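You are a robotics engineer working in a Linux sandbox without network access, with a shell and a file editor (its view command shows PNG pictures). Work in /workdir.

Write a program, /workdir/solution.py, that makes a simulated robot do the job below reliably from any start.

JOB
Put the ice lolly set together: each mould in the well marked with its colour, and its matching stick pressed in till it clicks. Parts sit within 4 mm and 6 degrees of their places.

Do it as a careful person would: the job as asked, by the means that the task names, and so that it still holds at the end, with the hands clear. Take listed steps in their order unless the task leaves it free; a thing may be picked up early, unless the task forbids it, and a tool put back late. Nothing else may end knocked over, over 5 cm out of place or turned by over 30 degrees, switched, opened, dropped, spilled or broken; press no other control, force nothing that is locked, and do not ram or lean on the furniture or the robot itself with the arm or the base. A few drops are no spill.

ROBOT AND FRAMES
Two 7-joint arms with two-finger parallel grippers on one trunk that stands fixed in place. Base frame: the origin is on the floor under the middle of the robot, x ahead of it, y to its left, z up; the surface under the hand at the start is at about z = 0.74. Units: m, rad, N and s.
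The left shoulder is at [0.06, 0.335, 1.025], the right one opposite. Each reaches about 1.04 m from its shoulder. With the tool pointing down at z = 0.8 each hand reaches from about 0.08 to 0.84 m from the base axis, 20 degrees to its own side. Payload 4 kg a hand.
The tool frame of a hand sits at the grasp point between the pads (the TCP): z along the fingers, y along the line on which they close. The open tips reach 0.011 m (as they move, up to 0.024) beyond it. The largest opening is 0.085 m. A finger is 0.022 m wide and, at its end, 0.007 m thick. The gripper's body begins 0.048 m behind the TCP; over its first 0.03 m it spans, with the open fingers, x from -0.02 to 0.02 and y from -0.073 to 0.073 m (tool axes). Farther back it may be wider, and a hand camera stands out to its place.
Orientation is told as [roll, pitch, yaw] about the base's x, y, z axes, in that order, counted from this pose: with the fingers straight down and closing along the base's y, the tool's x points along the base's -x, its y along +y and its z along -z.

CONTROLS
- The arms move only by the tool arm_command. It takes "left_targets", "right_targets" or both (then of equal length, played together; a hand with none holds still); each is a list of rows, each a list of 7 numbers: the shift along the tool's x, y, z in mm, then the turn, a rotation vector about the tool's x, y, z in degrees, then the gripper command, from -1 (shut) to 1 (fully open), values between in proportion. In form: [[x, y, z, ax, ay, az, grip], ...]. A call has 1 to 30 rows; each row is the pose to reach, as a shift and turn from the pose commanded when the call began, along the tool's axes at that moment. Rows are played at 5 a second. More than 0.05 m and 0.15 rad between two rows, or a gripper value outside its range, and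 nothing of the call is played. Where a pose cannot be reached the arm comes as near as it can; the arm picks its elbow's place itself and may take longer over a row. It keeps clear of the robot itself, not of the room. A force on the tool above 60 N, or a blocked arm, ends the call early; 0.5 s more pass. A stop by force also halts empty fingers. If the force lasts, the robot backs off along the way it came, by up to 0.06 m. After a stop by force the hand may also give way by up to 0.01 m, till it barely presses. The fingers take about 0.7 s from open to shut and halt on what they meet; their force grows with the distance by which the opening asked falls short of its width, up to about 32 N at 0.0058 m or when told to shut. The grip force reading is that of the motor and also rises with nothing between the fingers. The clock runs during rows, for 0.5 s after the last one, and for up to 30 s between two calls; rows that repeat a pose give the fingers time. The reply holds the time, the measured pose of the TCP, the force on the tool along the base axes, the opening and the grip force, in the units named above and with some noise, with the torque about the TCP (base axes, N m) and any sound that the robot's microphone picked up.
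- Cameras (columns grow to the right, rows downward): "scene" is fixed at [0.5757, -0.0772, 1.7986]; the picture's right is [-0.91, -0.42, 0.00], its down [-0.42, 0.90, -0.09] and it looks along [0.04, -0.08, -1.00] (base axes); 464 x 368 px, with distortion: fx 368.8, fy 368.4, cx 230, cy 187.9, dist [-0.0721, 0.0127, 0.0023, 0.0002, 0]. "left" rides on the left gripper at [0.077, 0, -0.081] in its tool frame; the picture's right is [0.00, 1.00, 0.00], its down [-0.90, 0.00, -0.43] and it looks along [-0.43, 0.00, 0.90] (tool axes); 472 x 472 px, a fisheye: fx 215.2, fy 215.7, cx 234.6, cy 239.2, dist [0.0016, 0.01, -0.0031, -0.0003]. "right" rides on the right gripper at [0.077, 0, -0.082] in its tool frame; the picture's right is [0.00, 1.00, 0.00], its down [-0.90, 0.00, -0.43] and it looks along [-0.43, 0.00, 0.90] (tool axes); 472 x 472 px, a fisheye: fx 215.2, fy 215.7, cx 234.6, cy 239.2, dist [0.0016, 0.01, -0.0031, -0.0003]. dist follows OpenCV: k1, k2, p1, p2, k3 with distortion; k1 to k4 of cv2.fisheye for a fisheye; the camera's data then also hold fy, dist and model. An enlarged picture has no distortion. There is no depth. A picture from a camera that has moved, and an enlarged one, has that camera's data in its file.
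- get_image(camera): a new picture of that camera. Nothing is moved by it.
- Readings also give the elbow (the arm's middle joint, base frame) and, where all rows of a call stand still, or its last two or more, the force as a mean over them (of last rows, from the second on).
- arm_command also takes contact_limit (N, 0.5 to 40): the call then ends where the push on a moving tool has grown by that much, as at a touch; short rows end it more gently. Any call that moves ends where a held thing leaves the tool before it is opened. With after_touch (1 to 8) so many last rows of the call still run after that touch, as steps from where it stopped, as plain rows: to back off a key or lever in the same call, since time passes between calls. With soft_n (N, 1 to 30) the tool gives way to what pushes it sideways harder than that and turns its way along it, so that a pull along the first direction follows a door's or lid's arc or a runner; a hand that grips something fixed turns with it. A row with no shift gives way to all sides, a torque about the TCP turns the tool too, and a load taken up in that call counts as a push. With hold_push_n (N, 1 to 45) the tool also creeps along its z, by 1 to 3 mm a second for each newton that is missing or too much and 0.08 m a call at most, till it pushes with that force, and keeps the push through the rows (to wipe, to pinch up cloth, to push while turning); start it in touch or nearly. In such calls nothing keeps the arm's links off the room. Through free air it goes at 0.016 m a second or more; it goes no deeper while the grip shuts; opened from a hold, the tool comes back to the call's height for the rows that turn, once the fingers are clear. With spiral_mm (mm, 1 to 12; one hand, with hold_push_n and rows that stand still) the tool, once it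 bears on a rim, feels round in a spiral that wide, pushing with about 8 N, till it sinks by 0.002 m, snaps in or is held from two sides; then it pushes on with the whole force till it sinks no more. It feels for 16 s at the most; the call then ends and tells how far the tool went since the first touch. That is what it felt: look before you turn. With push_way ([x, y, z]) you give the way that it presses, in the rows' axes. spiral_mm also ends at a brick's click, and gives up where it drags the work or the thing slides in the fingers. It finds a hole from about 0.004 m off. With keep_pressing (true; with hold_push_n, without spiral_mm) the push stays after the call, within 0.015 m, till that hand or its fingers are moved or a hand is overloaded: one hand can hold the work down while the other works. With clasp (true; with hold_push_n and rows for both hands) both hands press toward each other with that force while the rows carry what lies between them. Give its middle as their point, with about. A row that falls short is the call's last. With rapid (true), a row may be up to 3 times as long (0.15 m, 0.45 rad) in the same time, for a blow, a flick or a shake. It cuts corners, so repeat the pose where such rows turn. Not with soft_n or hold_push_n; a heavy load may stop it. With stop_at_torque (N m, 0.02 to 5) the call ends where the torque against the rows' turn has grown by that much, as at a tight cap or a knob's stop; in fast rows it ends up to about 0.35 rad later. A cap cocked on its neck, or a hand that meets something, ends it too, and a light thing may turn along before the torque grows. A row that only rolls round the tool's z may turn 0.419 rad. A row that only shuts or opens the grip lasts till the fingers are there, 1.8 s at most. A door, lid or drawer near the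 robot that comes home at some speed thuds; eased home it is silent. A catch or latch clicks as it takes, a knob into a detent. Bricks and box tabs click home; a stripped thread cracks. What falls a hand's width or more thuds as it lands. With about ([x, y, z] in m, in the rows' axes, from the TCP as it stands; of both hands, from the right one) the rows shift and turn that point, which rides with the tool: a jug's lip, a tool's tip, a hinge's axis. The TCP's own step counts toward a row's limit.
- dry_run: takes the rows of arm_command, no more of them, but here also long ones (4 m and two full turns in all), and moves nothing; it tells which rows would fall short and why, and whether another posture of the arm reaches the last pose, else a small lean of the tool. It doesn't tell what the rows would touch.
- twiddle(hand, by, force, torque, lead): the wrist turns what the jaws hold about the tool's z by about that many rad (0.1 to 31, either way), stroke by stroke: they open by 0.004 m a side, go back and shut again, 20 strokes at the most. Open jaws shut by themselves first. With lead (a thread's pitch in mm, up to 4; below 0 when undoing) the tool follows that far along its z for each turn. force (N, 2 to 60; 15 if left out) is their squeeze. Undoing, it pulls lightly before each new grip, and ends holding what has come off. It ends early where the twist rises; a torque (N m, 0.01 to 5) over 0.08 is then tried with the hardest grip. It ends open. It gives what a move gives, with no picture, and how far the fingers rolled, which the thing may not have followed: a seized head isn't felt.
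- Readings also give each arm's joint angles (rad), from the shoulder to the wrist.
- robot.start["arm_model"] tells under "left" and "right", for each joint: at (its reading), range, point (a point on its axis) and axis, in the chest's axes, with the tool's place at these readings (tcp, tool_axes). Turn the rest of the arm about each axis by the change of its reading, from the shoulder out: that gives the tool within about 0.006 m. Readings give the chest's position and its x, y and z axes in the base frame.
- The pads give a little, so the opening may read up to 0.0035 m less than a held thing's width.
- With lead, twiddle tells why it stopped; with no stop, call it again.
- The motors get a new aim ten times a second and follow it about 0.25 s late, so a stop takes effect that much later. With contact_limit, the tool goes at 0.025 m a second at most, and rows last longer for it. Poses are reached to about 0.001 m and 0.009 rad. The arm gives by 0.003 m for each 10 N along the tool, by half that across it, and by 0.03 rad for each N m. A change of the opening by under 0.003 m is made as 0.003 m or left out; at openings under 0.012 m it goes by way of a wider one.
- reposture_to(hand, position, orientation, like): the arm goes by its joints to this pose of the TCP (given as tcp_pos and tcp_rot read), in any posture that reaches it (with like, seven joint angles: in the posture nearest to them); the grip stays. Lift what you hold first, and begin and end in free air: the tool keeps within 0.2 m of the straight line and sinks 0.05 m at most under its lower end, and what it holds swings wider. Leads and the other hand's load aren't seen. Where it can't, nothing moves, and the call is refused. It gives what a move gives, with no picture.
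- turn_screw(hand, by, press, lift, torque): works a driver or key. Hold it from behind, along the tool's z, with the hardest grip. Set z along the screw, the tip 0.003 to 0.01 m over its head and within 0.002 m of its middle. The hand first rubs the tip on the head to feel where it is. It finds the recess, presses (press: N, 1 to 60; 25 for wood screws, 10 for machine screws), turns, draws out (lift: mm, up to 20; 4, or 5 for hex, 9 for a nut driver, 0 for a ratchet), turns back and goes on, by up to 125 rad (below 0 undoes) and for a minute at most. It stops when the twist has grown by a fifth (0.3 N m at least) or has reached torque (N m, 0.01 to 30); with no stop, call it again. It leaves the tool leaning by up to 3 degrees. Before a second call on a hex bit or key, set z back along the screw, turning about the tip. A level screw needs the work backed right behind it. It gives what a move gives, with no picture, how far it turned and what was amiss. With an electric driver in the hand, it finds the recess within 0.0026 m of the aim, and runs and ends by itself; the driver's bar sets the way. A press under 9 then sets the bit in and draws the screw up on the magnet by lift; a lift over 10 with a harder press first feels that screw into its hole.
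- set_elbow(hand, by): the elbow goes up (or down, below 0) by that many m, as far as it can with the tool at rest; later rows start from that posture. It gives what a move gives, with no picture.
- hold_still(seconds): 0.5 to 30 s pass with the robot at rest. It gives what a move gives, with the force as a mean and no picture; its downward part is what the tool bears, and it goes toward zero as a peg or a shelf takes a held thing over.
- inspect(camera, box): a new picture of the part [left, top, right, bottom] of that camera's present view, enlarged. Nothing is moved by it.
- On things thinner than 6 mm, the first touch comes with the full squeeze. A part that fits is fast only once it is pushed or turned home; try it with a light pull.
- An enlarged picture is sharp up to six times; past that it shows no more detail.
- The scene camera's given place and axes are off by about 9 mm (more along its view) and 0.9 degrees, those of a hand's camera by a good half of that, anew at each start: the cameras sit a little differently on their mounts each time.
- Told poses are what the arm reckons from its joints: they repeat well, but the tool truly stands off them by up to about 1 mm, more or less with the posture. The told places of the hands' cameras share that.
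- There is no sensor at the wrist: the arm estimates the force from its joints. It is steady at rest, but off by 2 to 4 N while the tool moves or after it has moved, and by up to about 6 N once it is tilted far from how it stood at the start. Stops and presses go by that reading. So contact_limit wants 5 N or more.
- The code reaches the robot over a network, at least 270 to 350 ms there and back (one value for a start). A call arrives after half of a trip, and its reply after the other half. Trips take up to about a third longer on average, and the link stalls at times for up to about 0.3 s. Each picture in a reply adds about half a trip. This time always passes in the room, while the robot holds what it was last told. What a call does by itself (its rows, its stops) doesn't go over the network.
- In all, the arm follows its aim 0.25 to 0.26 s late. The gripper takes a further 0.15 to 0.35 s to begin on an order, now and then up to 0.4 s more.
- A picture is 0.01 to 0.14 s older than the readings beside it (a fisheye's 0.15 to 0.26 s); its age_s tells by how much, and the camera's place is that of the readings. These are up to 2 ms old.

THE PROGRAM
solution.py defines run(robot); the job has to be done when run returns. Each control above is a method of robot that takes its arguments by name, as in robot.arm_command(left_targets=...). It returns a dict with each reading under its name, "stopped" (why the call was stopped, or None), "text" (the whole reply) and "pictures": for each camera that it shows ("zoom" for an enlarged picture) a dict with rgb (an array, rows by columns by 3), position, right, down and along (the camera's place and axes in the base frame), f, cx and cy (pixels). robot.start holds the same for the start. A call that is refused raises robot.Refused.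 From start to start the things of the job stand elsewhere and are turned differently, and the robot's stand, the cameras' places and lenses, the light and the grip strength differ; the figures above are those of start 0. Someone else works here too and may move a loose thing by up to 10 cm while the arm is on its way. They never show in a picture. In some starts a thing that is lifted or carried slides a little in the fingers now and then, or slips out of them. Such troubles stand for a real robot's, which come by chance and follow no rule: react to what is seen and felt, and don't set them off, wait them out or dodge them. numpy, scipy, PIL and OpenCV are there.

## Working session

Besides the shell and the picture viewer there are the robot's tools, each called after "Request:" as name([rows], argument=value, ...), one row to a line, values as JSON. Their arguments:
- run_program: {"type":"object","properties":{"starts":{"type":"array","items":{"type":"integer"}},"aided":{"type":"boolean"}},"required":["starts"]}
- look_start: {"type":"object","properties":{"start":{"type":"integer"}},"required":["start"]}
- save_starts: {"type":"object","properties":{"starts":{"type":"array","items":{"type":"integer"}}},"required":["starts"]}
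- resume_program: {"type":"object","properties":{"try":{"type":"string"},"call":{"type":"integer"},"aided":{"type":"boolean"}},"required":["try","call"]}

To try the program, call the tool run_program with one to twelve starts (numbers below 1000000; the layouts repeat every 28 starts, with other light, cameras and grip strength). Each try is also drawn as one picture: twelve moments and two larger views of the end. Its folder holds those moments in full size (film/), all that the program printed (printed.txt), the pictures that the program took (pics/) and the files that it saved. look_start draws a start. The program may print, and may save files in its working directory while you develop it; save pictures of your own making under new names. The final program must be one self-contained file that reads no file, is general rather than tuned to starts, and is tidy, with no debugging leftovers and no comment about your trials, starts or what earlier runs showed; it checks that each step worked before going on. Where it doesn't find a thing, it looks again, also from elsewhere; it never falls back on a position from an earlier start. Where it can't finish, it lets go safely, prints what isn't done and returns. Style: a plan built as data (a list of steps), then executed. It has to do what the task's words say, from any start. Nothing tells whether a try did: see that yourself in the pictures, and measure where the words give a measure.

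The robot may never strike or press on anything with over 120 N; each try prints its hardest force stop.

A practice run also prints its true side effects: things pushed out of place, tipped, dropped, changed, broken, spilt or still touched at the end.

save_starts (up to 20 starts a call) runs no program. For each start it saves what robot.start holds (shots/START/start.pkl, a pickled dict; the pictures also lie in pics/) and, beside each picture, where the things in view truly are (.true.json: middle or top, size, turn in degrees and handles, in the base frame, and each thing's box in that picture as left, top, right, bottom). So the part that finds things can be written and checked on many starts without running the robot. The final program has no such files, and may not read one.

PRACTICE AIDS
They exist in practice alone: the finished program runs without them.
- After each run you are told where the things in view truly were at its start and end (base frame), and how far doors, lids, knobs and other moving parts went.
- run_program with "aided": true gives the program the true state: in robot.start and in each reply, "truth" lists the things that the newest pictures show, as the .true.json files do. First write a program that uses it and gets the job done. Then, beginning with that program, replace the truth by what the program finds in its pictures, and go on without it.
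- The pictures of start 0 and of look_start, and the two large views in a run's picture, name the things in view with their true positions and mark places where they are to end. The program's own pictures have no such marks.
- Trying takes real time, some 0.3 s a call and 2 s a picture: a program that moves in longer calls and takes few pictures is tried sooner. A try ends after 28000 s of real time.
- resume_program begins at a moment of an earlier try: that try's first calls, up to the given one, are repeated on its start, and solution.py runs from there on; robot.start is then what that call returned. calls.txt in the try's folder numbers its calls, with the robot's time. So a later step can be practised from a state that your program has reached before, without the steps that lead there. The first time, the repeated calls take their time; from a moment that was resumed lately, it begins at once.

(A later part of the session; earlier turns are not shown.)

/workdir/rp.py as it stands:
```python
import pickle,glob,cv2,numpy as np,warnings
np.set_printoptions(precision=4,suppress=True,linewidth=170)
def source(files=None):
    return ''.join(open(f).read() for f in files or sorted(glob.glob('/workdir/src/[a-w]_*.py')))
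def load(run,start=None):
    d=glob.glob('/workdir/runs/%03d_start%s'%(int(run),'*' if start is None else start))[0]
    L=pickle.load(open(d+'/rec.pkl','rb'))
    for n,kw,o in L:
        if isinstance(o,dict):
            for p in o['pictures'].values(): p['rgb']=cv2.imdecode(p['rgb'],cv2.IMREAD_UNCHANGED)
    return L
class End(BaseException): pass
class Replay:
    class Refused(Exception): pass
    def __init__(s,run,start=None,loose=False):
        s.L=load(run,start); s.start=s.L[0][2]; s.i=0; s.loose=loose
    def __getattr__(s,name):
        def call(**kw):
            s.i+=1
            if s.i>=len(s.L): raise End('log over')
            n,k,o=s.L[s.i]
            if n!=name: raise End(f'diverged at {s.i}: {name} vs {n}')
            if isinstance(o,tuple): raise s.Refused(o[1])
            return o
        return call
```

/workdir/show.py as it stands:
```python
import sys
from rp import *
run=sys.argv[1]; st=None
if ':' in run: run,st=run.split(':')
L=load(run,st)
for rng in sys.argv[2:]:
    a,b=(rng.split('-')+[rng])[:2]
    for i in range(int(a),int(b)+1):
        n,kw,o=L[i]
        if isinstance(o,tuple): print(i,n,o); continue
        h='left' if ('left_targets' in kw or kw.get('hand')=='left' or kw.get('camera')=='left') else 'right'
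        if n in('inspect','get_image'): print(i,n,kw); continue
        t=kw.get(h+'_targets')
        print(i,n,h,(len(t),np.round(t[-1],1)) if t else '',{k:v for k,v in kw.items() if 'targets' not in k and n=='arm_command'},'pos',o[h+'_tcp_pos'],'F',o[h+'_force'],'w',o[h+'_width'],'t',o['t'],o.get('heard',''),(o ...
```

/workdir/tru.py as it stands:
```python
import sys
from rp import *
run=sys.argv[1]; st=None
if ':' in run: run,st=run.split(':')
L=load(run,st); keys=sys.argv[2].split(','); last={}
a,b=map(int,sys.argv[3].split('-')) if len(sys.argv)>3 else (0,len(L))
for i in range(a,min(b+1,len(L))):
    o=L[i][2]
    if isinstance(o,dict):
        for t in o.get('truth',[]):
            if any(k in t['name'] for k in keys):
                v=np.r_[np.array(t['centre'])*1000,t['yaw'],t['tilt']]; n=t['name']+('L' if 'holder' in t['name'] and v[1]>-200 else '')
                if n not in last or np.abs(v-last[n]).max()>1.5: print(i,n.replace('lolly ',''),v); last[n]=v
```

```bash
cd /workdir && ls && ls runs | tail -20 && cat runs/026_start305637/log.txt | head -150
```

```text
__pycache__
base0.py
build.sh
ck.py
col.py
d13.py
d14.py
dbg.py
devv.py
dr.py
e1.py
e2.py
e3.py
e4.py
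e5.py
e6.py
e7.py
ed.py
ev.py
ev2.py
ev3.py
ev4.py
ev5.py
ev6.py
evcal.py
evcal2.py
exp.py
final_024.py
hook.py
hook2.py
hook3.py
hook4.py
ins.py
m1.py
m2.pkl
m2.py
m3.py
m4.py
m5.py
mc.py
mc2.py
mkcal.py
mkset.py
ml.py
mont.py
mv.py
off.py
phys.py
pic.py
pics
pics.py
res.py
rp.py
runs
rv.py
shots
show.py
sl.py
solution.py
solution_dev_backup.py
sp_test.py
src
src_018
src_020
src_022
src_023
src_024
st.py
start0
t1.py
t10.py
t11.py
t12.py
t13.py
t14.py
t15.py
t16.py
t17.py
t18.py
t19.py
t2.py
t20.py
t21.py
t22.py
t23.py
t3.py
t4.py
t5.py
t6.py
t7.py
t8.py
t9.py
t9b.py
tr.py
tru.py
v
023_start590870
023_start59336
023_start685078
023_start723801
023_start805560
023_start843788
024_start196436
024_start305637
024_start335060
024_start338815
024_start363058
024_start384173
024_start428523
024_start51343
024_start548006
024_start730557
024_start837948
024_start886361
025_start305637
026_start305637
[0] stand seen 1.66 agree 0.98 bare 0.02 d [-0.6  0.2  0.6] r [ 0.   0.  -0.1] 4
[0] in mould yellow stick seen 0.37 agree 0.15 bare 0.84 d [-10.7 -12.4  -1.8] r [ 9.9 -8.5 -2.7]
[14] stand seen 1.12 agree 0.89 bare 0.05 d [ 0.7 -0.9 -1.2] r [-0.  0.  0.] 3
[14] PUSH red mould left True [0.831 0.173 0.751] [0.818 0.166 0.797] [0.76  0.151 0.797] [[-0.8, -0.26, 0.55], [-0.21, 0.97, 0.15], [-0.56, 0.0, -0.83]]
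[34] stand seen 0.67 agree 0.97 bare 0.03 d [-0.3 -0.4  0.3] r [ 0. -0. -0.] 3
[34] PUSH red mould left True [0.773 0.157 0.75 ] [0.766 0.154 0.797] [0.706 0.154 0.797] [[-0.96, 0.0, 0.3], [0.0, 1.0, -0.0], [-0.3, 0.0, -0.96]]
[53] stand seen 0.23 agree 0.96 bare 0.04 d [-0.5  0.2  0. ] r [ 0.   0.  -0.1] 3
[53] MOVE red mould False left 50/-48 seat [ 0.537 -0.053] 1.5796 929.0000
[59] measure red mould seen 0.25 agree 1.00 bare 0.00 d [-0.4  0.8 -0.1] r [ 0.5 -1.1  0.3]
[61] measure red mould seen 0.25 agree 1.00 bare 0.00 d [ 0.2 -0.1  0.3] r [ 0.  -0.6 -0. ]
[64] grip 0.0497 0.0495 [0.0007 0.0031] None
[66] in hand red mould seen 0.25 agree 0.92 bare 0.00 d [-0.2 -0.1 -0.4] r [ 0.4 -0.   0.2]
[66] MOVE red mould True left 50/-48 seat [ 0.537 -0.053] 1.5796 954.6000
[66] travel 1 9 [0.81675862 0.89675472 0.93942431 0.93942431]
[69] >>>> seat mould red: the red mould slipped out of the fingers
[83] stand seen 1.69 agree 0.93 bare 0.01 d [ 0.6 -0.  -0.7] r [ 0.  -0.   0.1] 3
[83] MOVE red mould False right 50/-36 seat [ 0.537 -0.053] 1.0684 993.6000
[91] measure red mould seen 0.24 agree 1.00 bare 0.00 d [-0.   1.2 -0.2] r [ 0.1  1.3 -0.1]
[93] measure red mould seen 0.24 agree 1.00 bare 0.00 d [0.2 0.1 0.1] r [-0.2  0.2  0. ]
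[96] grip 0.0497 0.0495 [0.0009 0.0037] None
[98] in hand red mould seen 0.24 agree 0.89 bare 0.00 d [ 0.7 -0.4  0.2] r [ 0.1  0.1 -0.1]
[98] MOVE red mould True right 50/-36 seat [ 0.537 -0.053] 1.0684 1027.7000
[98] travel 1 9 [0.81426943 0.89427064 0.9795292  0.93953378]
[103] in hand red mould seen 0.23 agree 0.92 bare 0.00 d [-0.7 -0.2 -1. ] r [0.1 0.4 0. ]
[104] measure stand seen 0.74 agree 0.96 bare 0.00 d [-0.1  2.1  0.6] r [ 0.1 -0.  -0.4]
[106] in hand red mould seen 0.23 agree 0.91 bare 0.00 d [0.2 0.2 0.3] r [ 0.3 -0.1 -0. ]
[107] measure stand seen 0.62 agree 0.93 bare 0.01 d [-0.1 -0.1  0.6] r [0.  0.1 0. ]
[110] lower -0.2 [0.9, -1.9, -1.7] True False
[114] measure red mould seen 0.14 agree 0.96 bare 0.00 d [ 0.2 -0.7 -0.2] r [-0.  -0.   0.1]
```

```bash
cd /workdir && wc -l src/*.py && cat src/j_job.py
```

```text
   110 src/a_head.py
    82 src/b_kin.py
   133 src/c_shapes.py
   197 src/d_view.py
    61 src/e_fit.py
   132 src/e_pattern.py
   121 src/e_search.py
   167 src/f_body.py
   199 src/f_scene.py
   192 src/g_pilot.py
   328 src/h_grips.py
   481 src/j_job.py
    53 src/x_dev.py
    42 src/x_rec.py
  2298 total
# ---------------------------------------------------------------- the steps

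SURVEY = {"left": (0.40, 0.08), "right": (-0.74, -0.48, -0.22)}
ABOVE_SEAT = {"mould": 0.056, "stick": 0.085}
# How far a held part may be off along and about the tool's axes: as gripped, after a slide, and after a swing.
FIRM = (0.0012, 0.0012, 0.0012, 0.015, 0.015, 0.015)
SLID = (0.005, 0.002, 0.005, 0.03, 0.06, 0.03)
SWUNG = (0.008, 0.002, 0.008, 0.05, 0.3, 0.05)
# Tries at pressing a stick home: shifts across and along the fingers' closing line (mm), and the first force (N).
PRESSES = [(0, 0, 14), (3.5, 0, 14), (-3.5, 0, 14), (0, 3, 14), (0, -3, 14), (0, 0, 26), (6.5, 0, 14), (-6.5, 0, 14)]


class Job:
    """The steps of the job. Each checks its own outcome and raises a Setback where that is amiss."""

    def __init__(self, robot):
        self.body, self.scene = Body(robot), Scene()
        self.pilot = Pilot(self.body, self.scene)
        self.planner = Planner(self.pilot, self.scene)
        self.views = []
        self.cleared = set()

    # ------------------------------------------------------------ looking

    def held_part(self):
        return self.body.load.part if self.body.load else None

    def sweep(self, offset=0.0):
        """Pictures of the whole table, from both hands in turn."""
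        views = []
        for hand in HANDS:
            self.pilot.make_room_for(hand)
            stops = [(0.42, y, 0.05) for y in SURVEY[hand][::-1]] + [(0.64, y, 0.3) for y in SURVEY[hand]]
            for x, y, lean in stops:
                height = 1.04 if self.body.holds(hand) else 1.0
                self.pilot.travel(hand, leaning((x - offset / 2, y + offset * SIDE[hand], height), -0.3, lean))
                views.append(self.body.look(hand))
        return views

    def look_around(self, point, count=3):
        """Pictures of one place from several sides."""
        hands = sorted(HANDS, key=lambda hand: -SIDE[hand] * point[1] + 0.3 * (hand in self.pilot.parked))
        for hand in hands:
            poses = self.pilot.viewpoints(hand, point, count)
            if len(poses) == count:
                self.pilot.make_room_for(hand)
                views = []
                for pose in poses:
                    self.pilot.travel(hand, pose)
                    views.append(self.body.look(hand))
                return views
        return []

    def survey(self):
        """Looks over the table till the stand is found."""
        for offset in (0, -0.1, 0.08):
            self.views = self.sweep(offset)
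            found = find_stand(self.views)
            if found is not None:
                self.scene.stand.pose, self.scene.well_colours = found
                return
        raise Setback("the stand is nowhere to be seen")

    def calibrate(self, hand):
        """Learns how a hand's camera sits on its mount, from several looks at the stand's labels."""
        body, scene = self.body, self.scene
        self.pilot.make_room_for(hand)
        views = [view for view in self.views if view.camera == hand]
        found = None
        for count, pose in enumerate(self.pilot.viewpoints(hand, carry(scene.stand.pose, LABELS.mean(axis=0)), 9), 1):
            self.pilot.travel(hand, pose)
            views.append(body.look(hand, scene.stand.corners()))
            if count >= 5 and (found := find_mount(views, scene.stand.pose, scene.well_colours)):
                break
        if found is None:
            self.survey()
            raise Setback(f"the {hand} camera's views of the stand don't agree")
        body.mounts[hand], scene.stand.pose = found
        for view in views:
            view.pose = view.told @ body.mounts[hand]

    def locate(self, views=None):
        """Finds all things in the views. Those still missing are looked for closely, then all over the table."""
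        scene = self.scene
        views = self.views if views is None else views
        for offset in (None, 0, -0.1):
            views = views if offset is None else self.sweep(offset)
            scene.refresh(views, self.held_part())
            for thing in scene.sought(self.held_part()):
                for place in scene.hints(thing, views)[:2]:
                    if thing.pose is None and not scene.stand_lost:
                        scene.refresh(self.look_around(place), self.held_part())
            wanted = [thing for thing in scene.sought(self.held_part()) if thing.kind != "holder" or offset is None]
            if not wanted and not scene.stand_lost:
                break
        for thing in scene.loose():
            thing.vain_searches = thing.vain_searches + 1 if thing in scene.missing(self.held_part()) else 0
        if scene.stand_lost:
            raise Setback("the stand is nowhere to be seen")
        scene.sure = True

    def review(self, place=None):
        """Looks again at the things round a place, or at everything."""
        self.scene.sure = False
        self.locate(self.sweep() if place is None else self.look_around(place))

    def check_round(self, hand, point):
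        """Makes sure that the things round a point are still where they were."""
        doubted = [thing for thing in self.scene.doubts(self.body.look(hand), point) if thing not in self.cleared]
        if doubted:
            self.cleared.update(doubted)
            raise Mishap(f"the {doubted[0]} is not where it was", doubted[0].middle())

    def measure(self, hand, thing):
        """Corrects a thing's pose from an enlarged picture, unless too little of it shows there."""
        fit = self.scene.fit(thing, [self.body.look(hand, thing.corners())], reach=0.008)
        log('measure', thing, fit, thing.pose)  #DEV
        if fit.seen < 0.08:
            return
        if fit.agree < 0.55:
            raise Setback(f"the {thing} is not to be seen where it was", thing.middle())
        if thing.kind == "stand":
            self.scene.place_stand(fit.pose)
        else:
            thing.pose = fit.pose

    def measure_load(self):
        """Finds how the held part sits in the fingers; tells whether the picture leaves no doubt of that."""
        body, load = self.body, self.body.load
        tool, held = body.pose(load.hand), body.held()
        view = body.look(load.hand, held.corners(), past_load=False)
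        twins = [thing for thing in self.scene.known() if thing.colour == held.colour]

        def fit_from(guess, spread, reach=0.007):
            return fit_pose({held.colour: PIECES[held.kind]}, [view], guess, spread, reach, twins, tool[:3, :3])

        best, slid = fit_from(held.pose, FIRM, 0.004), fit_from(held.pose, SLID)
        if slid.agree > best.agree + 0.03:
            best = slid
        pads = tool @ frame(0.012 * Z)
        for angle, slip in itertools.product((0, 0.3, -0.3, 0.6, -0.6, 1, -1), (0, 0.01)) if best.agree < 0.66 else ():
            swung = fit_from(shifted(pads @ frame(axes=turn(angle * Y)) @ inverse(pads) @ held.pose, -slip * Z), SWUNG)
            if swung.holds(max(0.7, best.agree + 0.05), 0.1):
                best = swung
        log('in hand', held, best, held.pose)  #DEV
        if best.holds(0.55):
            load.grip = replace(load.grip, grasp=inverse(best.pose) @ tool)
        return best.agree >= 0.55 or best.seen < 0.06

    # ------------------------------------------------------------ taking and leaving

    def withdraw(self, hand, opening):
        """Opens the fingers and draws the hand back the way it came."""
        body = self.body
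        body.load = None
        body.grip(hand, opening)
        tool = body.pose(hand)
        body.go(hand, backed(tool, NEAR), pace=0.012)
        body.slide(hand, hovering(tool))

    def pick(self, part, move):
        body, hand, grip = self.body, move.hand, move.grip
        self.pilot.make_room_for(hand)
        planned = part.pose @ grip.aim
        posture = self.planner.ways(hand, planned[None], "table")[1][0, 2]
        body.grip(hand, grip.opening)
        self.pilot.travel(hand, hovering(planned), posture)
        self.check_round(hand, part.middle())
        self.measure(hand, part)
        body.go(hand, backed(part.pose @ grip.aim, NEAR))
        self.measure(hand, part)
        aim = part.pose @ grip.aim
        if gap(aim, planned)[0] > 0.004 and np.isinf(self.planner.pick_costs(
                part, grip, self.scene.obstacles(without=part))[HANDS.index(hand)]):
            body.go(hand, hovering(aim))
            return
        body.go(hand, backed(aim, 0.035))
        body.slide(hand, aim, contact_limit=7)
        if gap(body.pose(hand), aim)[0] < 0.003:
            body.grip(hand, 0)
        log('grip', body.width(hand), grip.width, gap(body.pose(hand), aim), body.readings['stopped'])  #DEV
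        if abs(body.width(hand) - grip.width + 0.001) > 0.004:
            self.withdraw(hand, grip.opening)
            raise Setback(f"the fingers did not close on the {part}", part.middle())
        place, started = part.middle(), self.scene.started(part)
        body.load, body.last_taken = Load(hand, part, grip), part
        part.pose, part.seated = None, False
        if started and move.place == "seat":
            seat = self.scene.seat_like(part, move.pose)
            if self.square_up(hand, seat):
                self.press_home(hand, seat)
            self.leave_in(part, hand)
            return
        part.clicked = False
        if not body.slide(hand, shifted(body.pose(hand), LIFTS["table"] * Z), contact_limit=15):
            self.withdraw(hand, grip.opening)
            raise Setback(f"the {part} is caught on something", place)
        self.measure_load()

    def carry_over(self, move):
        """Brings the held part over its next place."""
        tool = move.pose @ self.body.load.grip.grasp
        posture = self.planner.ways(move.hand, tool[None], move.place)[1][0, 1]
        self.pilot.make_room_for(move.hand)
        self.pilot.travel(move.hand, shifted(tool, LIFTS[move.place] * Z), posture)
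        self.check_round(move.hand, move.pose[:3, 3])

    def still_fits(self, move, pose):
        """Whether the held part can be left at a pose the way it now sits in the fingers."""
        grip = self.body.load.grip
        costs = self.planner.costs((pose @ grip.grasp)[None], grip, move.place, self.scene.obstacles(), GIVE)
        return np.isfinite(costs[0, HANDS.index(move.hand)])

    def lower(self, hand, pose, beyond, limit):
        """Lowers the held part till it bears on something; tells how far over a pose it then is."""
        tool = pose @ self.body.load.grip.grasp
        self.body.bear(hand, shifted(tool, -beyond * Z), limit)
        log('lower %.1f' % (1000 * (self.body.pose(hand)[2, 3] - tool[2, 3])), self.body.readings[hand + '_force'], bool(self.body.readings['stopped']), self.body.load.part.clicked)  #DEV
        return self.body.pose(hand)[2, 3] - tool[2, 3]

    def set_down(self, part, move):
        """Leaves the held part on a free stretch of the table."""
        body, hand = self.body, move.hand
        if self.measure_load() and not self.still_fits(move, move.pose):
            return
        body.slide(hand, shifted(move.pose @ body.load.grip.grasp, 0.008 * Z), pace=0.012, contact_limit=7)
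        self.lower(hand, move.pose, 0.003, 6)
        part.pose = move.pose
        self.withdraw(hand, body.load.grip.opening)
        self.measure(hand, part)

    def line_up(self, part, move):
        """Brings the held part right over its seat; tells whether it can go in the way it sits in the fingers."""
        body, scene, hand = self.body, self.scene, move.hand
        offset = inverse(scene.seat(part)) @ move.pose
        for attempt in range(4):
            if not self.measure_load():
                return False
            if attempt == 0 or part.kind == "mould":
                self.measure(hand, scene.stand)
            if part.kind == "stick":
                self.measure(hand, scene.parts["mould", part.colour])
            move.pose = scene.seat(part) @ offset
            if not self.still_fits(move, move.pose):
                return False
            over = shifted(move.pose @ body.load.grip.grasp, ABOVE_SEAT[part.kind] * Z)
            distance, angle = gap(body.pose(hand), over)
            body.go(hand, over)
            if distance < 0.004 and angle < 0.06:
                break
        return True

    def drop_in(self, hand, pose):
        """Lowers a mould into its well, or a stick onto its mould's rim; tells whether it went all the way."""
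        tool = pose @ self.body.load.grip.grasp
        self.body.slide(hand, shifted(tool, 0.008 * Z), contact_limit=7)
        return self.body.pose(hand)[2, 3] < tool[2, 3] + 0.012 and self.lower(hand, pose, 0.004, 6) < 0.004

    def start_in(self, hand, pose):
        """Lowers a stick's blade into its mould; tells whether it passed the rim."""
        tool = pose @ self.body.load.grip.grasp
        self.body.slide(hand, shifted(tool, GRIPPED * Z), contact_limit=7)
        return self.body.pose(hand)[2, 3] < tool[2, 3] + GRIPPED + 0.008

    def square_up(self, hand, pose):
        """Brings a held part that is started in its seat straight over a pose; tells whether it came there.

        A stick's plug is kept just clear of the rim."""
        body = self.body
        tool = pose @ body.load.grip.grasp
        height = body.pose(hand)[2, 3] - tool[2, 3]
        over = shifted(tool, max(0.01, height) * Z)
        body.slide(hand, shifted(body.pose(hand), max(0.01 - height, 0) * Z), pace=0.002)
        body.slide(hand, over, pace=0.002, contact_limit=10)
        return np.all(np.array(gap(body.pose(hand), over)) < (0.008, 0.12))

    def press_home(self, hand, pose):
        """Presses the held part down, a stick till it clicks: harder if it is in the mould, aside if on the rim."""
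        part, side = self.held_part(), self.body.pose(hand)[:3, 1]
        for attempt, (across, along, force) in enumerate(PRESSES):
            aim = shifted(pose, (across * np.cross(side, Z) + along * side) / 1000)
            if attempt:
                self.square_up(hand, aim)
            for limit in (force, force + 14):
                height = self.lower(hand, aim, 0.003 + limit / 2200, limit)
                if part.clicked or part.kind == "mould":
                    return
                if 0.0035 < height < 0.009:
                    break

    def leave_in(self, part, hand):
        """Lets go of a part in the stand, and checks how it sits."""
        part.pose = self.body.held().pose
        self.withdraw(hand, self.body.load.grip.opening)
        self.scene.settle(part)
        self.measure(hand, part)
        self.scene.settle(part)

    def fit_in(self, part, move):
        """Puts the held part into its seat, or a stick on its mould's rim, and lets it go."""
        body, hand = self.body, move.hand
        pressed = part.kind == "stick" and move.place == "seat"
        for shift in ((0, 0), (0, 0), (2, 0), (-2, 0), (0, 2), (0, -2)):
            if not self.line_up(part, move):
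                break
            if (self.start_in if pressed else self.drop_in)(hand, move.pose @ frame(mm(*shift, 0))):
                if pressed:
                    self.press_home(hand, move.pose)
                self.leave_in(part, hand)
                return
            body.go(hand, shifted(move.pose @ body.load.grip.grasp, ABOVE_SEAT[part.kind] * Z))
        body.go(hand, shifted(move.pose @ body.load.grip.grasp, LIFTS["seat"] * Z))
        if self.still_fits(move, move.pose):
            self.put_aside()

    def put_aside(self):
        """Leaves whatever is held on the table."""
        body, planner = self.body, self.planner
        for _ in range(4):
            load = body.load
            if load is None:
                return
            move = planner.next_move(load.part, load, places=("table",)) or planner.way_out(load)
            if move:
                self.carry_over(move)
                self.set_down(load.part, move)
        if body.load is not None:
            raise Hindered(f"there is no room to put the {body.load.part} down")

    def carry_out(self, part, move):
        """Takes a part up, or puts the held one at its next place; a carry that fails is less liked from then on."""
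        log('MOVE', part, bool(self.body.load), move, self.planner.last_cost, self.body.readings['t'])  #DEV
        try:
            if self.body.load is None:
                self.pick(part, move)
            else:
                self.carry_over(move)
                (self.set_down if move.place == "table" else self.fit_in)(part, move)
        except Setback as setback:
            self.planner.failed.append((move, 0.25 if isinstance(setback, Mishap) else 1))
            raise

    def shove(self, part, shove):
        """Slides a part over the table with the shut fingers, and looks where it has gone."""
        body, hand = self.body, shove.hand
        over, start, end, away = shove.poses
        log('PUSH', part, hand, shove.on_top, part.middle().round(3), start[:3, 3].round(3), end[:3, 3].round(3), start[:3, :3].round(2).tolist())  #DEV
        self.pilot.make_room_for(hand)
        body.grip(hand, 0)
        self.pilot.travel(hand, over, shove.posture)
        self.check_round(hand, part.middle())
        if body.slide(hand, start, contact_limit=7):
            part.pose, stops = None, {"contact_limit": 7}
            if shove.on_top:
                body.bear(hand, shifted(start, -0.02 * Z), 6)
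                stops = {"hold_push_n": 6, "push_way": (-start[2, :3]).tolist()}
            body.slide(hand, shifted(body.pose(hand), end[:3, 3] - start[:3, 3]), pace=0.005, **stops)
        body.go(hand, shifted(body.pose(hand), away[:3, 3] - end[:3, 3]))
        body.grip(hand, OPEN)
        self.review(np.r_[end[:2, 3], TABLE + 0.03])

    def make_way(self, part):
        """Deals with a part that no usual grip takes to its place: takes it up anyhow, or gives it more room."""
        planner = self.planner
        if self.body.load is not None:
            return self.put_aside()
        if self.scene.started(part):
            if move := planner.pinch(part, SQUEEZE):
                return self.carry_out(part, move)
        elif np.isfinite(planner.seat_cost(part, planner.grips[part.kind])):
            if move := planner.pinch(part):
                return self.carry_out(part, move)
            if shove := planner.shove(part):
                return self.shove(part, shove)
            if clearing := planner.clearing_move(part):
                return self.clear_away(*clearing)
            if move := planner.pinch(part, SQUEEZE):
                return self.carry_out(part, move)
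            if clearing := planner.clearing_move(part, seated=True):
                return self.clear_away(*clearing)
        raise Hindered(f"there is no way to bring the {part} to its place")

    def clear_away(self, part, move):
        self.carry_out(part, move)
        if self.body.load is not None:
            self.carry_out(part, move)
        self.put_aside()

    def seat(self, kind, colour):
        """Brings a part to its seat, by way of other stops where no one grip will do."""
        body, scene = self.body, self.scene
        part = scene.parts[kind, colour]
        if self.held_part() not in (None, part):
            self.put_aside()
        move = None
        for _ in range(14):
            if part.seated:
                self.planner.failed, self.cleared = [], set()
                return
            if kind == "stick" and not scene.parts["mould", colour].seated:
                raise Hindered(f"the {colour} mould is not in its well")
            if part.pose is None and body.load is None:
                raise (Setback if part in scene.sought() else Hindered)(f"the {part} is nowhere to be seen")
            if move is None or body.load is None or not self.still_fits(move, move.pose):
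                places = ("seat",) if scene.started(part) else ("seat", "rim", "table")
                move = self.planner.next_move(part, body.load, places)
            if move is None:
                self.make_way(part)
            else:
                self.carry_out(part, move)
        raise Hindered(f"the {part} does not go into its place")

    def inspect(self):
        """Looks the finished set over from several sides."""
        self.put_aside()
        self.review(self.scene.stand.middle() + 0.06 * Z)

    def let_go(self):
        """Lowers a part that is still held till it bears on something, and leaves it there."""
        body, load = self.body, self.body.load
        if load is not None:
            height = body.held().corners()[:, 2].min() - TABLE
            body.slide(load.hand, shifted(body.pose(load.hand), -height * Z), contact_limit=6)
            self.withdraw(load.hand, load.grip.opening)

    def park(self):
        for hand in sorted(HANDS, key=self.pilot.parked.__contains__):
            self.pilot.park(hand)


# ---------------------------------------------------------------- the plan

PREPARATION = [("survey",), ("calibrate", "right"), ("calibrate", "left"), ("locate",)]
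FINISH = [("put_aside",), ("let_go",), ("park",)]
TIME_LIMIT = 5000


def assembly_plan(job):
    """The steps that are still to do: the moulds, once more those that were hindered, then the sticks,
    first in the row that the other would hinder."""
    scene = job.scene
    rows = [[scene.parts["stick", colour] for colour in scene.well_colours[row]] for row in (slice(3), slice(3, 6))]
    if job.planner.hindrance(*rows[::-1]) > job.planner.hindrance(*rows):
        rows.reverse()
    moulds = [scene.parts["mould", colour] for colour in COLOURS]
    parts = [*moulds, *moulds, *rows[0][::-1], *rows[1][::-1]]
    return [("seat", part.kind, part.colour) for part in parts if not part.seated] + [("inspect",)]


def attempt(job, step, tries=9):
    """Takes one step, and after a setback again with a new look; tells whether it was done."""
    setback = None
    for _ in range(tries):
        if job.body.readings["t"] > TIME_LIMIT and step not in FINISH:
            break
        try:
            if setback is not None and step[0] in ("seat", "inspect"):
                job.review(getattr(setback, "place", None))
            getattr(job, step[0])(*step[1:])
            return True
        except Exception as error:
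            setback = error
            if not isinstance(error, Setback): print(traceback.format_exc())  #DEV
            print(f"{' '.join(step)}: {error}")
            if isinstance(error, Hindered):
                break
    return False


def run(robot):
    job = Job(robot)
    parts = job.scene.parts.values()
    ready = all(attempt(job, step) for step in PREPARATION)
    for rounds_left in (2, 1, 0):
        for step in assembly_plan(job) if ready else ():
            attempt(job, step)
        ready = ready and rounds_left and not all(part.seated for part in parts) and attempt(job, ("review",))
    for step in FINISH:
        attempt(job, step)
    left = [str(part) for part in parts if not part.seated]
    print(f"Not in place: {', '.join(left)}." if left else "All moulds are in their wells, and all sticks clicked in.")
```

```bash
cd /workdir && python3 show.py 26:305637 14-53 2>&1 | cut -c1-260 | head -80; python3 tru.py 26:305637 "red mould,leaflet" 0-60 2>&1 | head -40; cat res.py; cat build.sh
```

```text
14 get_image {'camera': 'left'}
15 arm_command left (1, array([ 0.,  0.,  0.,  0.,  0.,  0., -1.])) {} pos [0.7338, 0.1044, 0.9249] F [0.1, 0.8, -0.9] w 0.0 t 842.2  
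16 arm_command left (5, array([-96. ,  25.2,  39. ,   4.2,  -0.2,   6.2,  -1. ])) {} pos [0.8177, 0.1667, 0.9466] F [-1.5, 0.1, -0.7] w 0.0 t 844.1  
17 arm_command left (4, array([22.4, -0.2, 33.1,  0.1, -0.2,  0.2, -1. ])) {} pos [0.8179, 0.1661, 0.9073] F [-0.3, -0.2, -1.4] w 0.0 t 845.7  
18 get_image {'camera': 'left'}
19 arm_command left (7, array([62.8,  0.2, 91.1, -0. ,  0.2, -0.2, -1. ])) {'contact_limit': 7} pos [0.8175, 0.166, 0.7961] F [-0.5, -1.0, -1.3] w 0.0 t 851.8  
20 arm_command left (12, array([10.7,  0.3, 16.3,  0. ,  0.2, -0.2, -1. ])) {'contact_limit': 6} pos [0.8189, 0.1661, 0.7877] F [-0.7, 0.5, 0.4] w 0.0 t 854.1  stopped in row 8 (left hand): the force on the tool changed by as much as was asked; the commanded p
21 arm_command left (14, array([ 49.7,  -0.2, -33.6,   0. ,   0. ,   0. ,  -1. ])) {'hold_push_n': 6, 'push_way': [0.5646424733950353, -0.0, 0.8253356149096782]} pos [0.7627, 0.1511, 0.7871] F [1.2, 0.4, 5.0] w 0.0 t 857.8  
22 arm_command left (7, array([-70.7,  -0.2, -84.9,   0. ,   0. ,   0. ,  -1. ])) {} pos [0.7704, 0.1535, 0.8902] F [-0.4, 0.9, -0.6] w 0.0 t 860.0  
23 arm_command left (1, array([0., 0., 0., 0., 0., 0., 1.])) {} pos [0.7704, 0.1531, 0.8909] F [0.0, -0.1, -1.6] w 0.0853 t 862.0  
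24 arm_command left (4, array([-21.9,  -0.3, -33.1,  -0. ,   0. ,   0.1,   1. ])) {} pos [0.7704, 0.1533, 0.9309] F [-0.5, 1.9, -1.8] w 0.0853 t 863.6  
25 arm_command left (25, array([  20.1,   41.3,  -24.4,  -20.6,   24.8, -111.4,    1. ])) {} pos [0.73, 0.1856, 0.9391] F [0.0, -0.5, -0.7] w 0.0853 t 869.4  
26 arm_command left (3, array([ 1.1,  3.1, -6.1, -2.8,  0.7, -8.9,  1. ])) {} pos [0.7271, 0.1832, 0.9449] F [0.1, 1.2, -0.4] w 0.0853 t 870.8  
27 arm_command left (3, array([-0.1, -0.2, -0.2, -0.2,  0.4, -0. ,  1. ])) {} pos [0.7271, 0.1833, 0.945] F [0.7, 0.9, -1.2] w 0.0853 t 872.2  
28 get_image {'camera': 'left'}
29 arm_command left (25, array([ 13.9,  85.9, -17.7,  22.5, -29.8, 112.4,   1. ])) {} pos [0.6735, 0.1151, 0.9658] F [-0.3, -0.5, -2.3] w 0.0853 t 878.5  
30 arm_command left (4, array([22.7,  0.4, 33.9, -0.1, -0.5,  0.2,  1. ])) {} pos [0.6739, 0.1165, 0.9246] F [-0.7, -0.7, -0.2] w 0.0853 t 880.1  
31 get_image {'camera': 'left'}
32 arm_command left (11, array([-45. ,  65. , -18.3,  25.4,   0.1,  37.3,   1. ])) {} pos [0.6734, 0.1866, 0.9661] F [-1.5, 0.1, -2.5] w 0.0853 t 883.6  
33 arm_command left (4, array([23.2,  0.1, 33.9,  0.2,  0.1, -0.3,  1. ])) {} pos [0.6732, 0.187, 0.9241] F [0.2, -0.2, -3.2] w 0.0853 t 885.2  
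34 get_image {'camera': 'left'}
35 arm_command left (1, array([ 0.,  0.,  0.,  0.,  0.,  0., -1.])) {} pos [0.6735, 0.1867, 0.9244] F [1.4, -0.3, -1.5] w 0.0 t 889.0  
36 arm_command left (7, array([-93.4,   5.7,  36.3,  -9.8,  16.8, -20.4,  -1. ])) {} pos [0.7662, 0.1539, 0.9465] F [0.4, -1.4, -1.4] w 0.0 t 891.2  
37 arm_command left (4, array([12.1,  0.6, 37.7,  0. ,  0.1,  0. , -1. ])) {} pos [0.7656, 0.1549, 0.9078] F [1.1, -0.3, -2.3] w 0.0 t 892.8  
38 get_image {'camera': 'left'}
39 arm_command left (7, array([ 32.9,  -0.3, 105.9,  -0.1,   0.2,  -0. ,  -1. ])) {'contact_limit': 7} pos [0.7656, 0.1544, 0.7961] F [-0.2, -0.3, 0.1] w 0.0 t 899.0  
40 arm_command left (12, array([ 5.3,  0.1, 18.5,  0. , -0.3, -0.1, -1. ])) {'contact_limit': 6} pos [0.7665, 0.1545, 0.7878] F [-1.1, 0.5, 0.9] w 0.0 t 901.5  stopped in row 9 (left hand): the force on the tool changed by as much as was asked; the commanded p
41 arm_command left (14, array([ 57.4,  -0.1, -17.4,   0. ,   0. ,   0. ,  -1. ])) {'hold_push_n': 6, 'push_way': [0.29552020666133955, -0.0, 0.9553364891256059]} pos [0.7089, 0.1539, 0.7875] F [2.6, -0.6, 6.5] w 0.0 t 905.1  
42 arm_command left (7, array([ -42.7,    0. , -101.9,    0. ,    0. ,    0. ,   -1. ])) {} pos [0.7161, 0.1542, 0.8913] F [-0.4, -0.8, -1.7] w 0.0 t 907.3  
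43 arm_command left (1, array([0., 0., 0., 0., 0., 0., 1.])) {} pos [0.7161, 0.1542, 0.8914] F [-0.4, -0.8, -1.6] w 0.0848 t 909.3  
44 arm_command left (4, array([-11.7,  -0.2, -38.7,   0. ,  -0. ,   0.1,   1. ])) {} pos [0.7163, 0.1536, 0.9316] F [-0.8, 0.0, -0.5] w 0.0848 t 911.0  
45 arm_command left (20, array([  6.2,  47. , -16. ,  -4.5,  22.5, -90.7,   1. ])) {} pos [0.7057, 0.2008, 0.9455] F [1.3, 1.1, -1.0] w 0.0848 t 915.8  
46 arm_command left (3, array([ 0.1,  0. ,  0.5, -0. , -0.1,  0.1,  1. ])) {} pos [0.7052, 0.2007, 0.9442] F [1.7, 1.1, -0.3] w 0.0848 t 917.2  
47 get_image {'camera': 'left'}
48 arm_command left (21, array([ 44.8,  51.6,  10.1,   6.8, -24.7,  90.7,   1. ])) {} pos [0.6536, 0.1548, 0.9436] F [-1.1, 0.6, -1.1] w 0.0848 t 922.7  
49 arm_command left (3, array([ 0. , -0.1,  0.3, -0.1, -0.1, -0.3,  1. ])) {} pos [0.6536, 0.1549, 0.9432] F [-0.3, 1.0, -1.2] w 0.0848 t 924.1  
50 get_image {'camera': 'left'}
51 arm_command left (11, array([ 19.7, -66.2,  12.3, -20.6, -13.7, -39.9,   1. ])) {} pos [0.6398, 0.0886, 0.9256] F [-1.4, 0.7, -1.3] w 0.0848 t 927.6  
52 arm_command left (3, array([0.4, 0.1, 0.4, 0.1, 0.2, 0.1, 1. ])) {} pos [0.6397, 0.0887, 0.9241] F [-0.4, 0.8, -2.0] w 0.0848 t 929.0  
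53 get_image {'camera': 'left'}
0 leaflet [953. -15. 873. -90.   0.]

# dev: resume harness - the preparation is replayed from a record, the rest is live
import pickle as _pk
RES_DIR='/workdir/runs/025_start305637'
class _Replay:
    class Refused(Exception): pass
    def __init__(s):
        s.L=_pk.load(open(RES_DIR+'/rec.pkl','rb'))[:400]; s.i=0
        for n,kw,o in s.L:
            if isinstance(o,dict):
                for p in o['pictures'].values(): p['rgb']=cv2.imdecode(p['rgb'],cv2.IMREAD_UNCHANGED)
        s.start=s.L[0][2]
    def __getattr__(s,name):
        def call(**kw):
            s.i+=1; n,_,o=s.L[s.i]; assert n==name,(s.i,n,name)
            if isinstance(o,tuple): raise s.Refused(o[1])
            return o
        return call
def resumed(robot):
    job=Job(_Replay())
    for step in PREPARATION: attempt(job,step)
    b=job.body; b.robot=robot; b.readings.update(robot.start); b.note(robot.hold_still(seconds=0.5))
    for h in HANDS: b.openings[h]=min(b.width(h),OPEN)
    job.pilot.parked={h for h in HANDS if abs(b.pose(h)[1,3])>.6 and b.pose(h)[2,3]>1.07}
    sc=job.scene
    for c in COLOURS[:5]: p=sc.parts['mould',c]; p.pose,p.seated=sc.well(c),True
    sc.parts['mould','red'].pose=None
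    return job
def run(robot):
    job=resumed(robot); job.review(np.array([.82,.14,.77]))
    attempt(job,('seat','mould','red'))
    for step in FINISH: attempt(job,step)
#!/bin/bash
# build.sh          -> final solution ;  build.sh dev [extra files] -> with recorder
cd /workdir
if [ "$1" = dev ]; then shift; cat src/[a-w]_*.py "$@" src/x_rec.py > solution.py; else cat src/[a-w]_*.py | grep -v "#DEV" > solution.py; fi
python3 -m py_compile solution.py && wc -l solution.py
```

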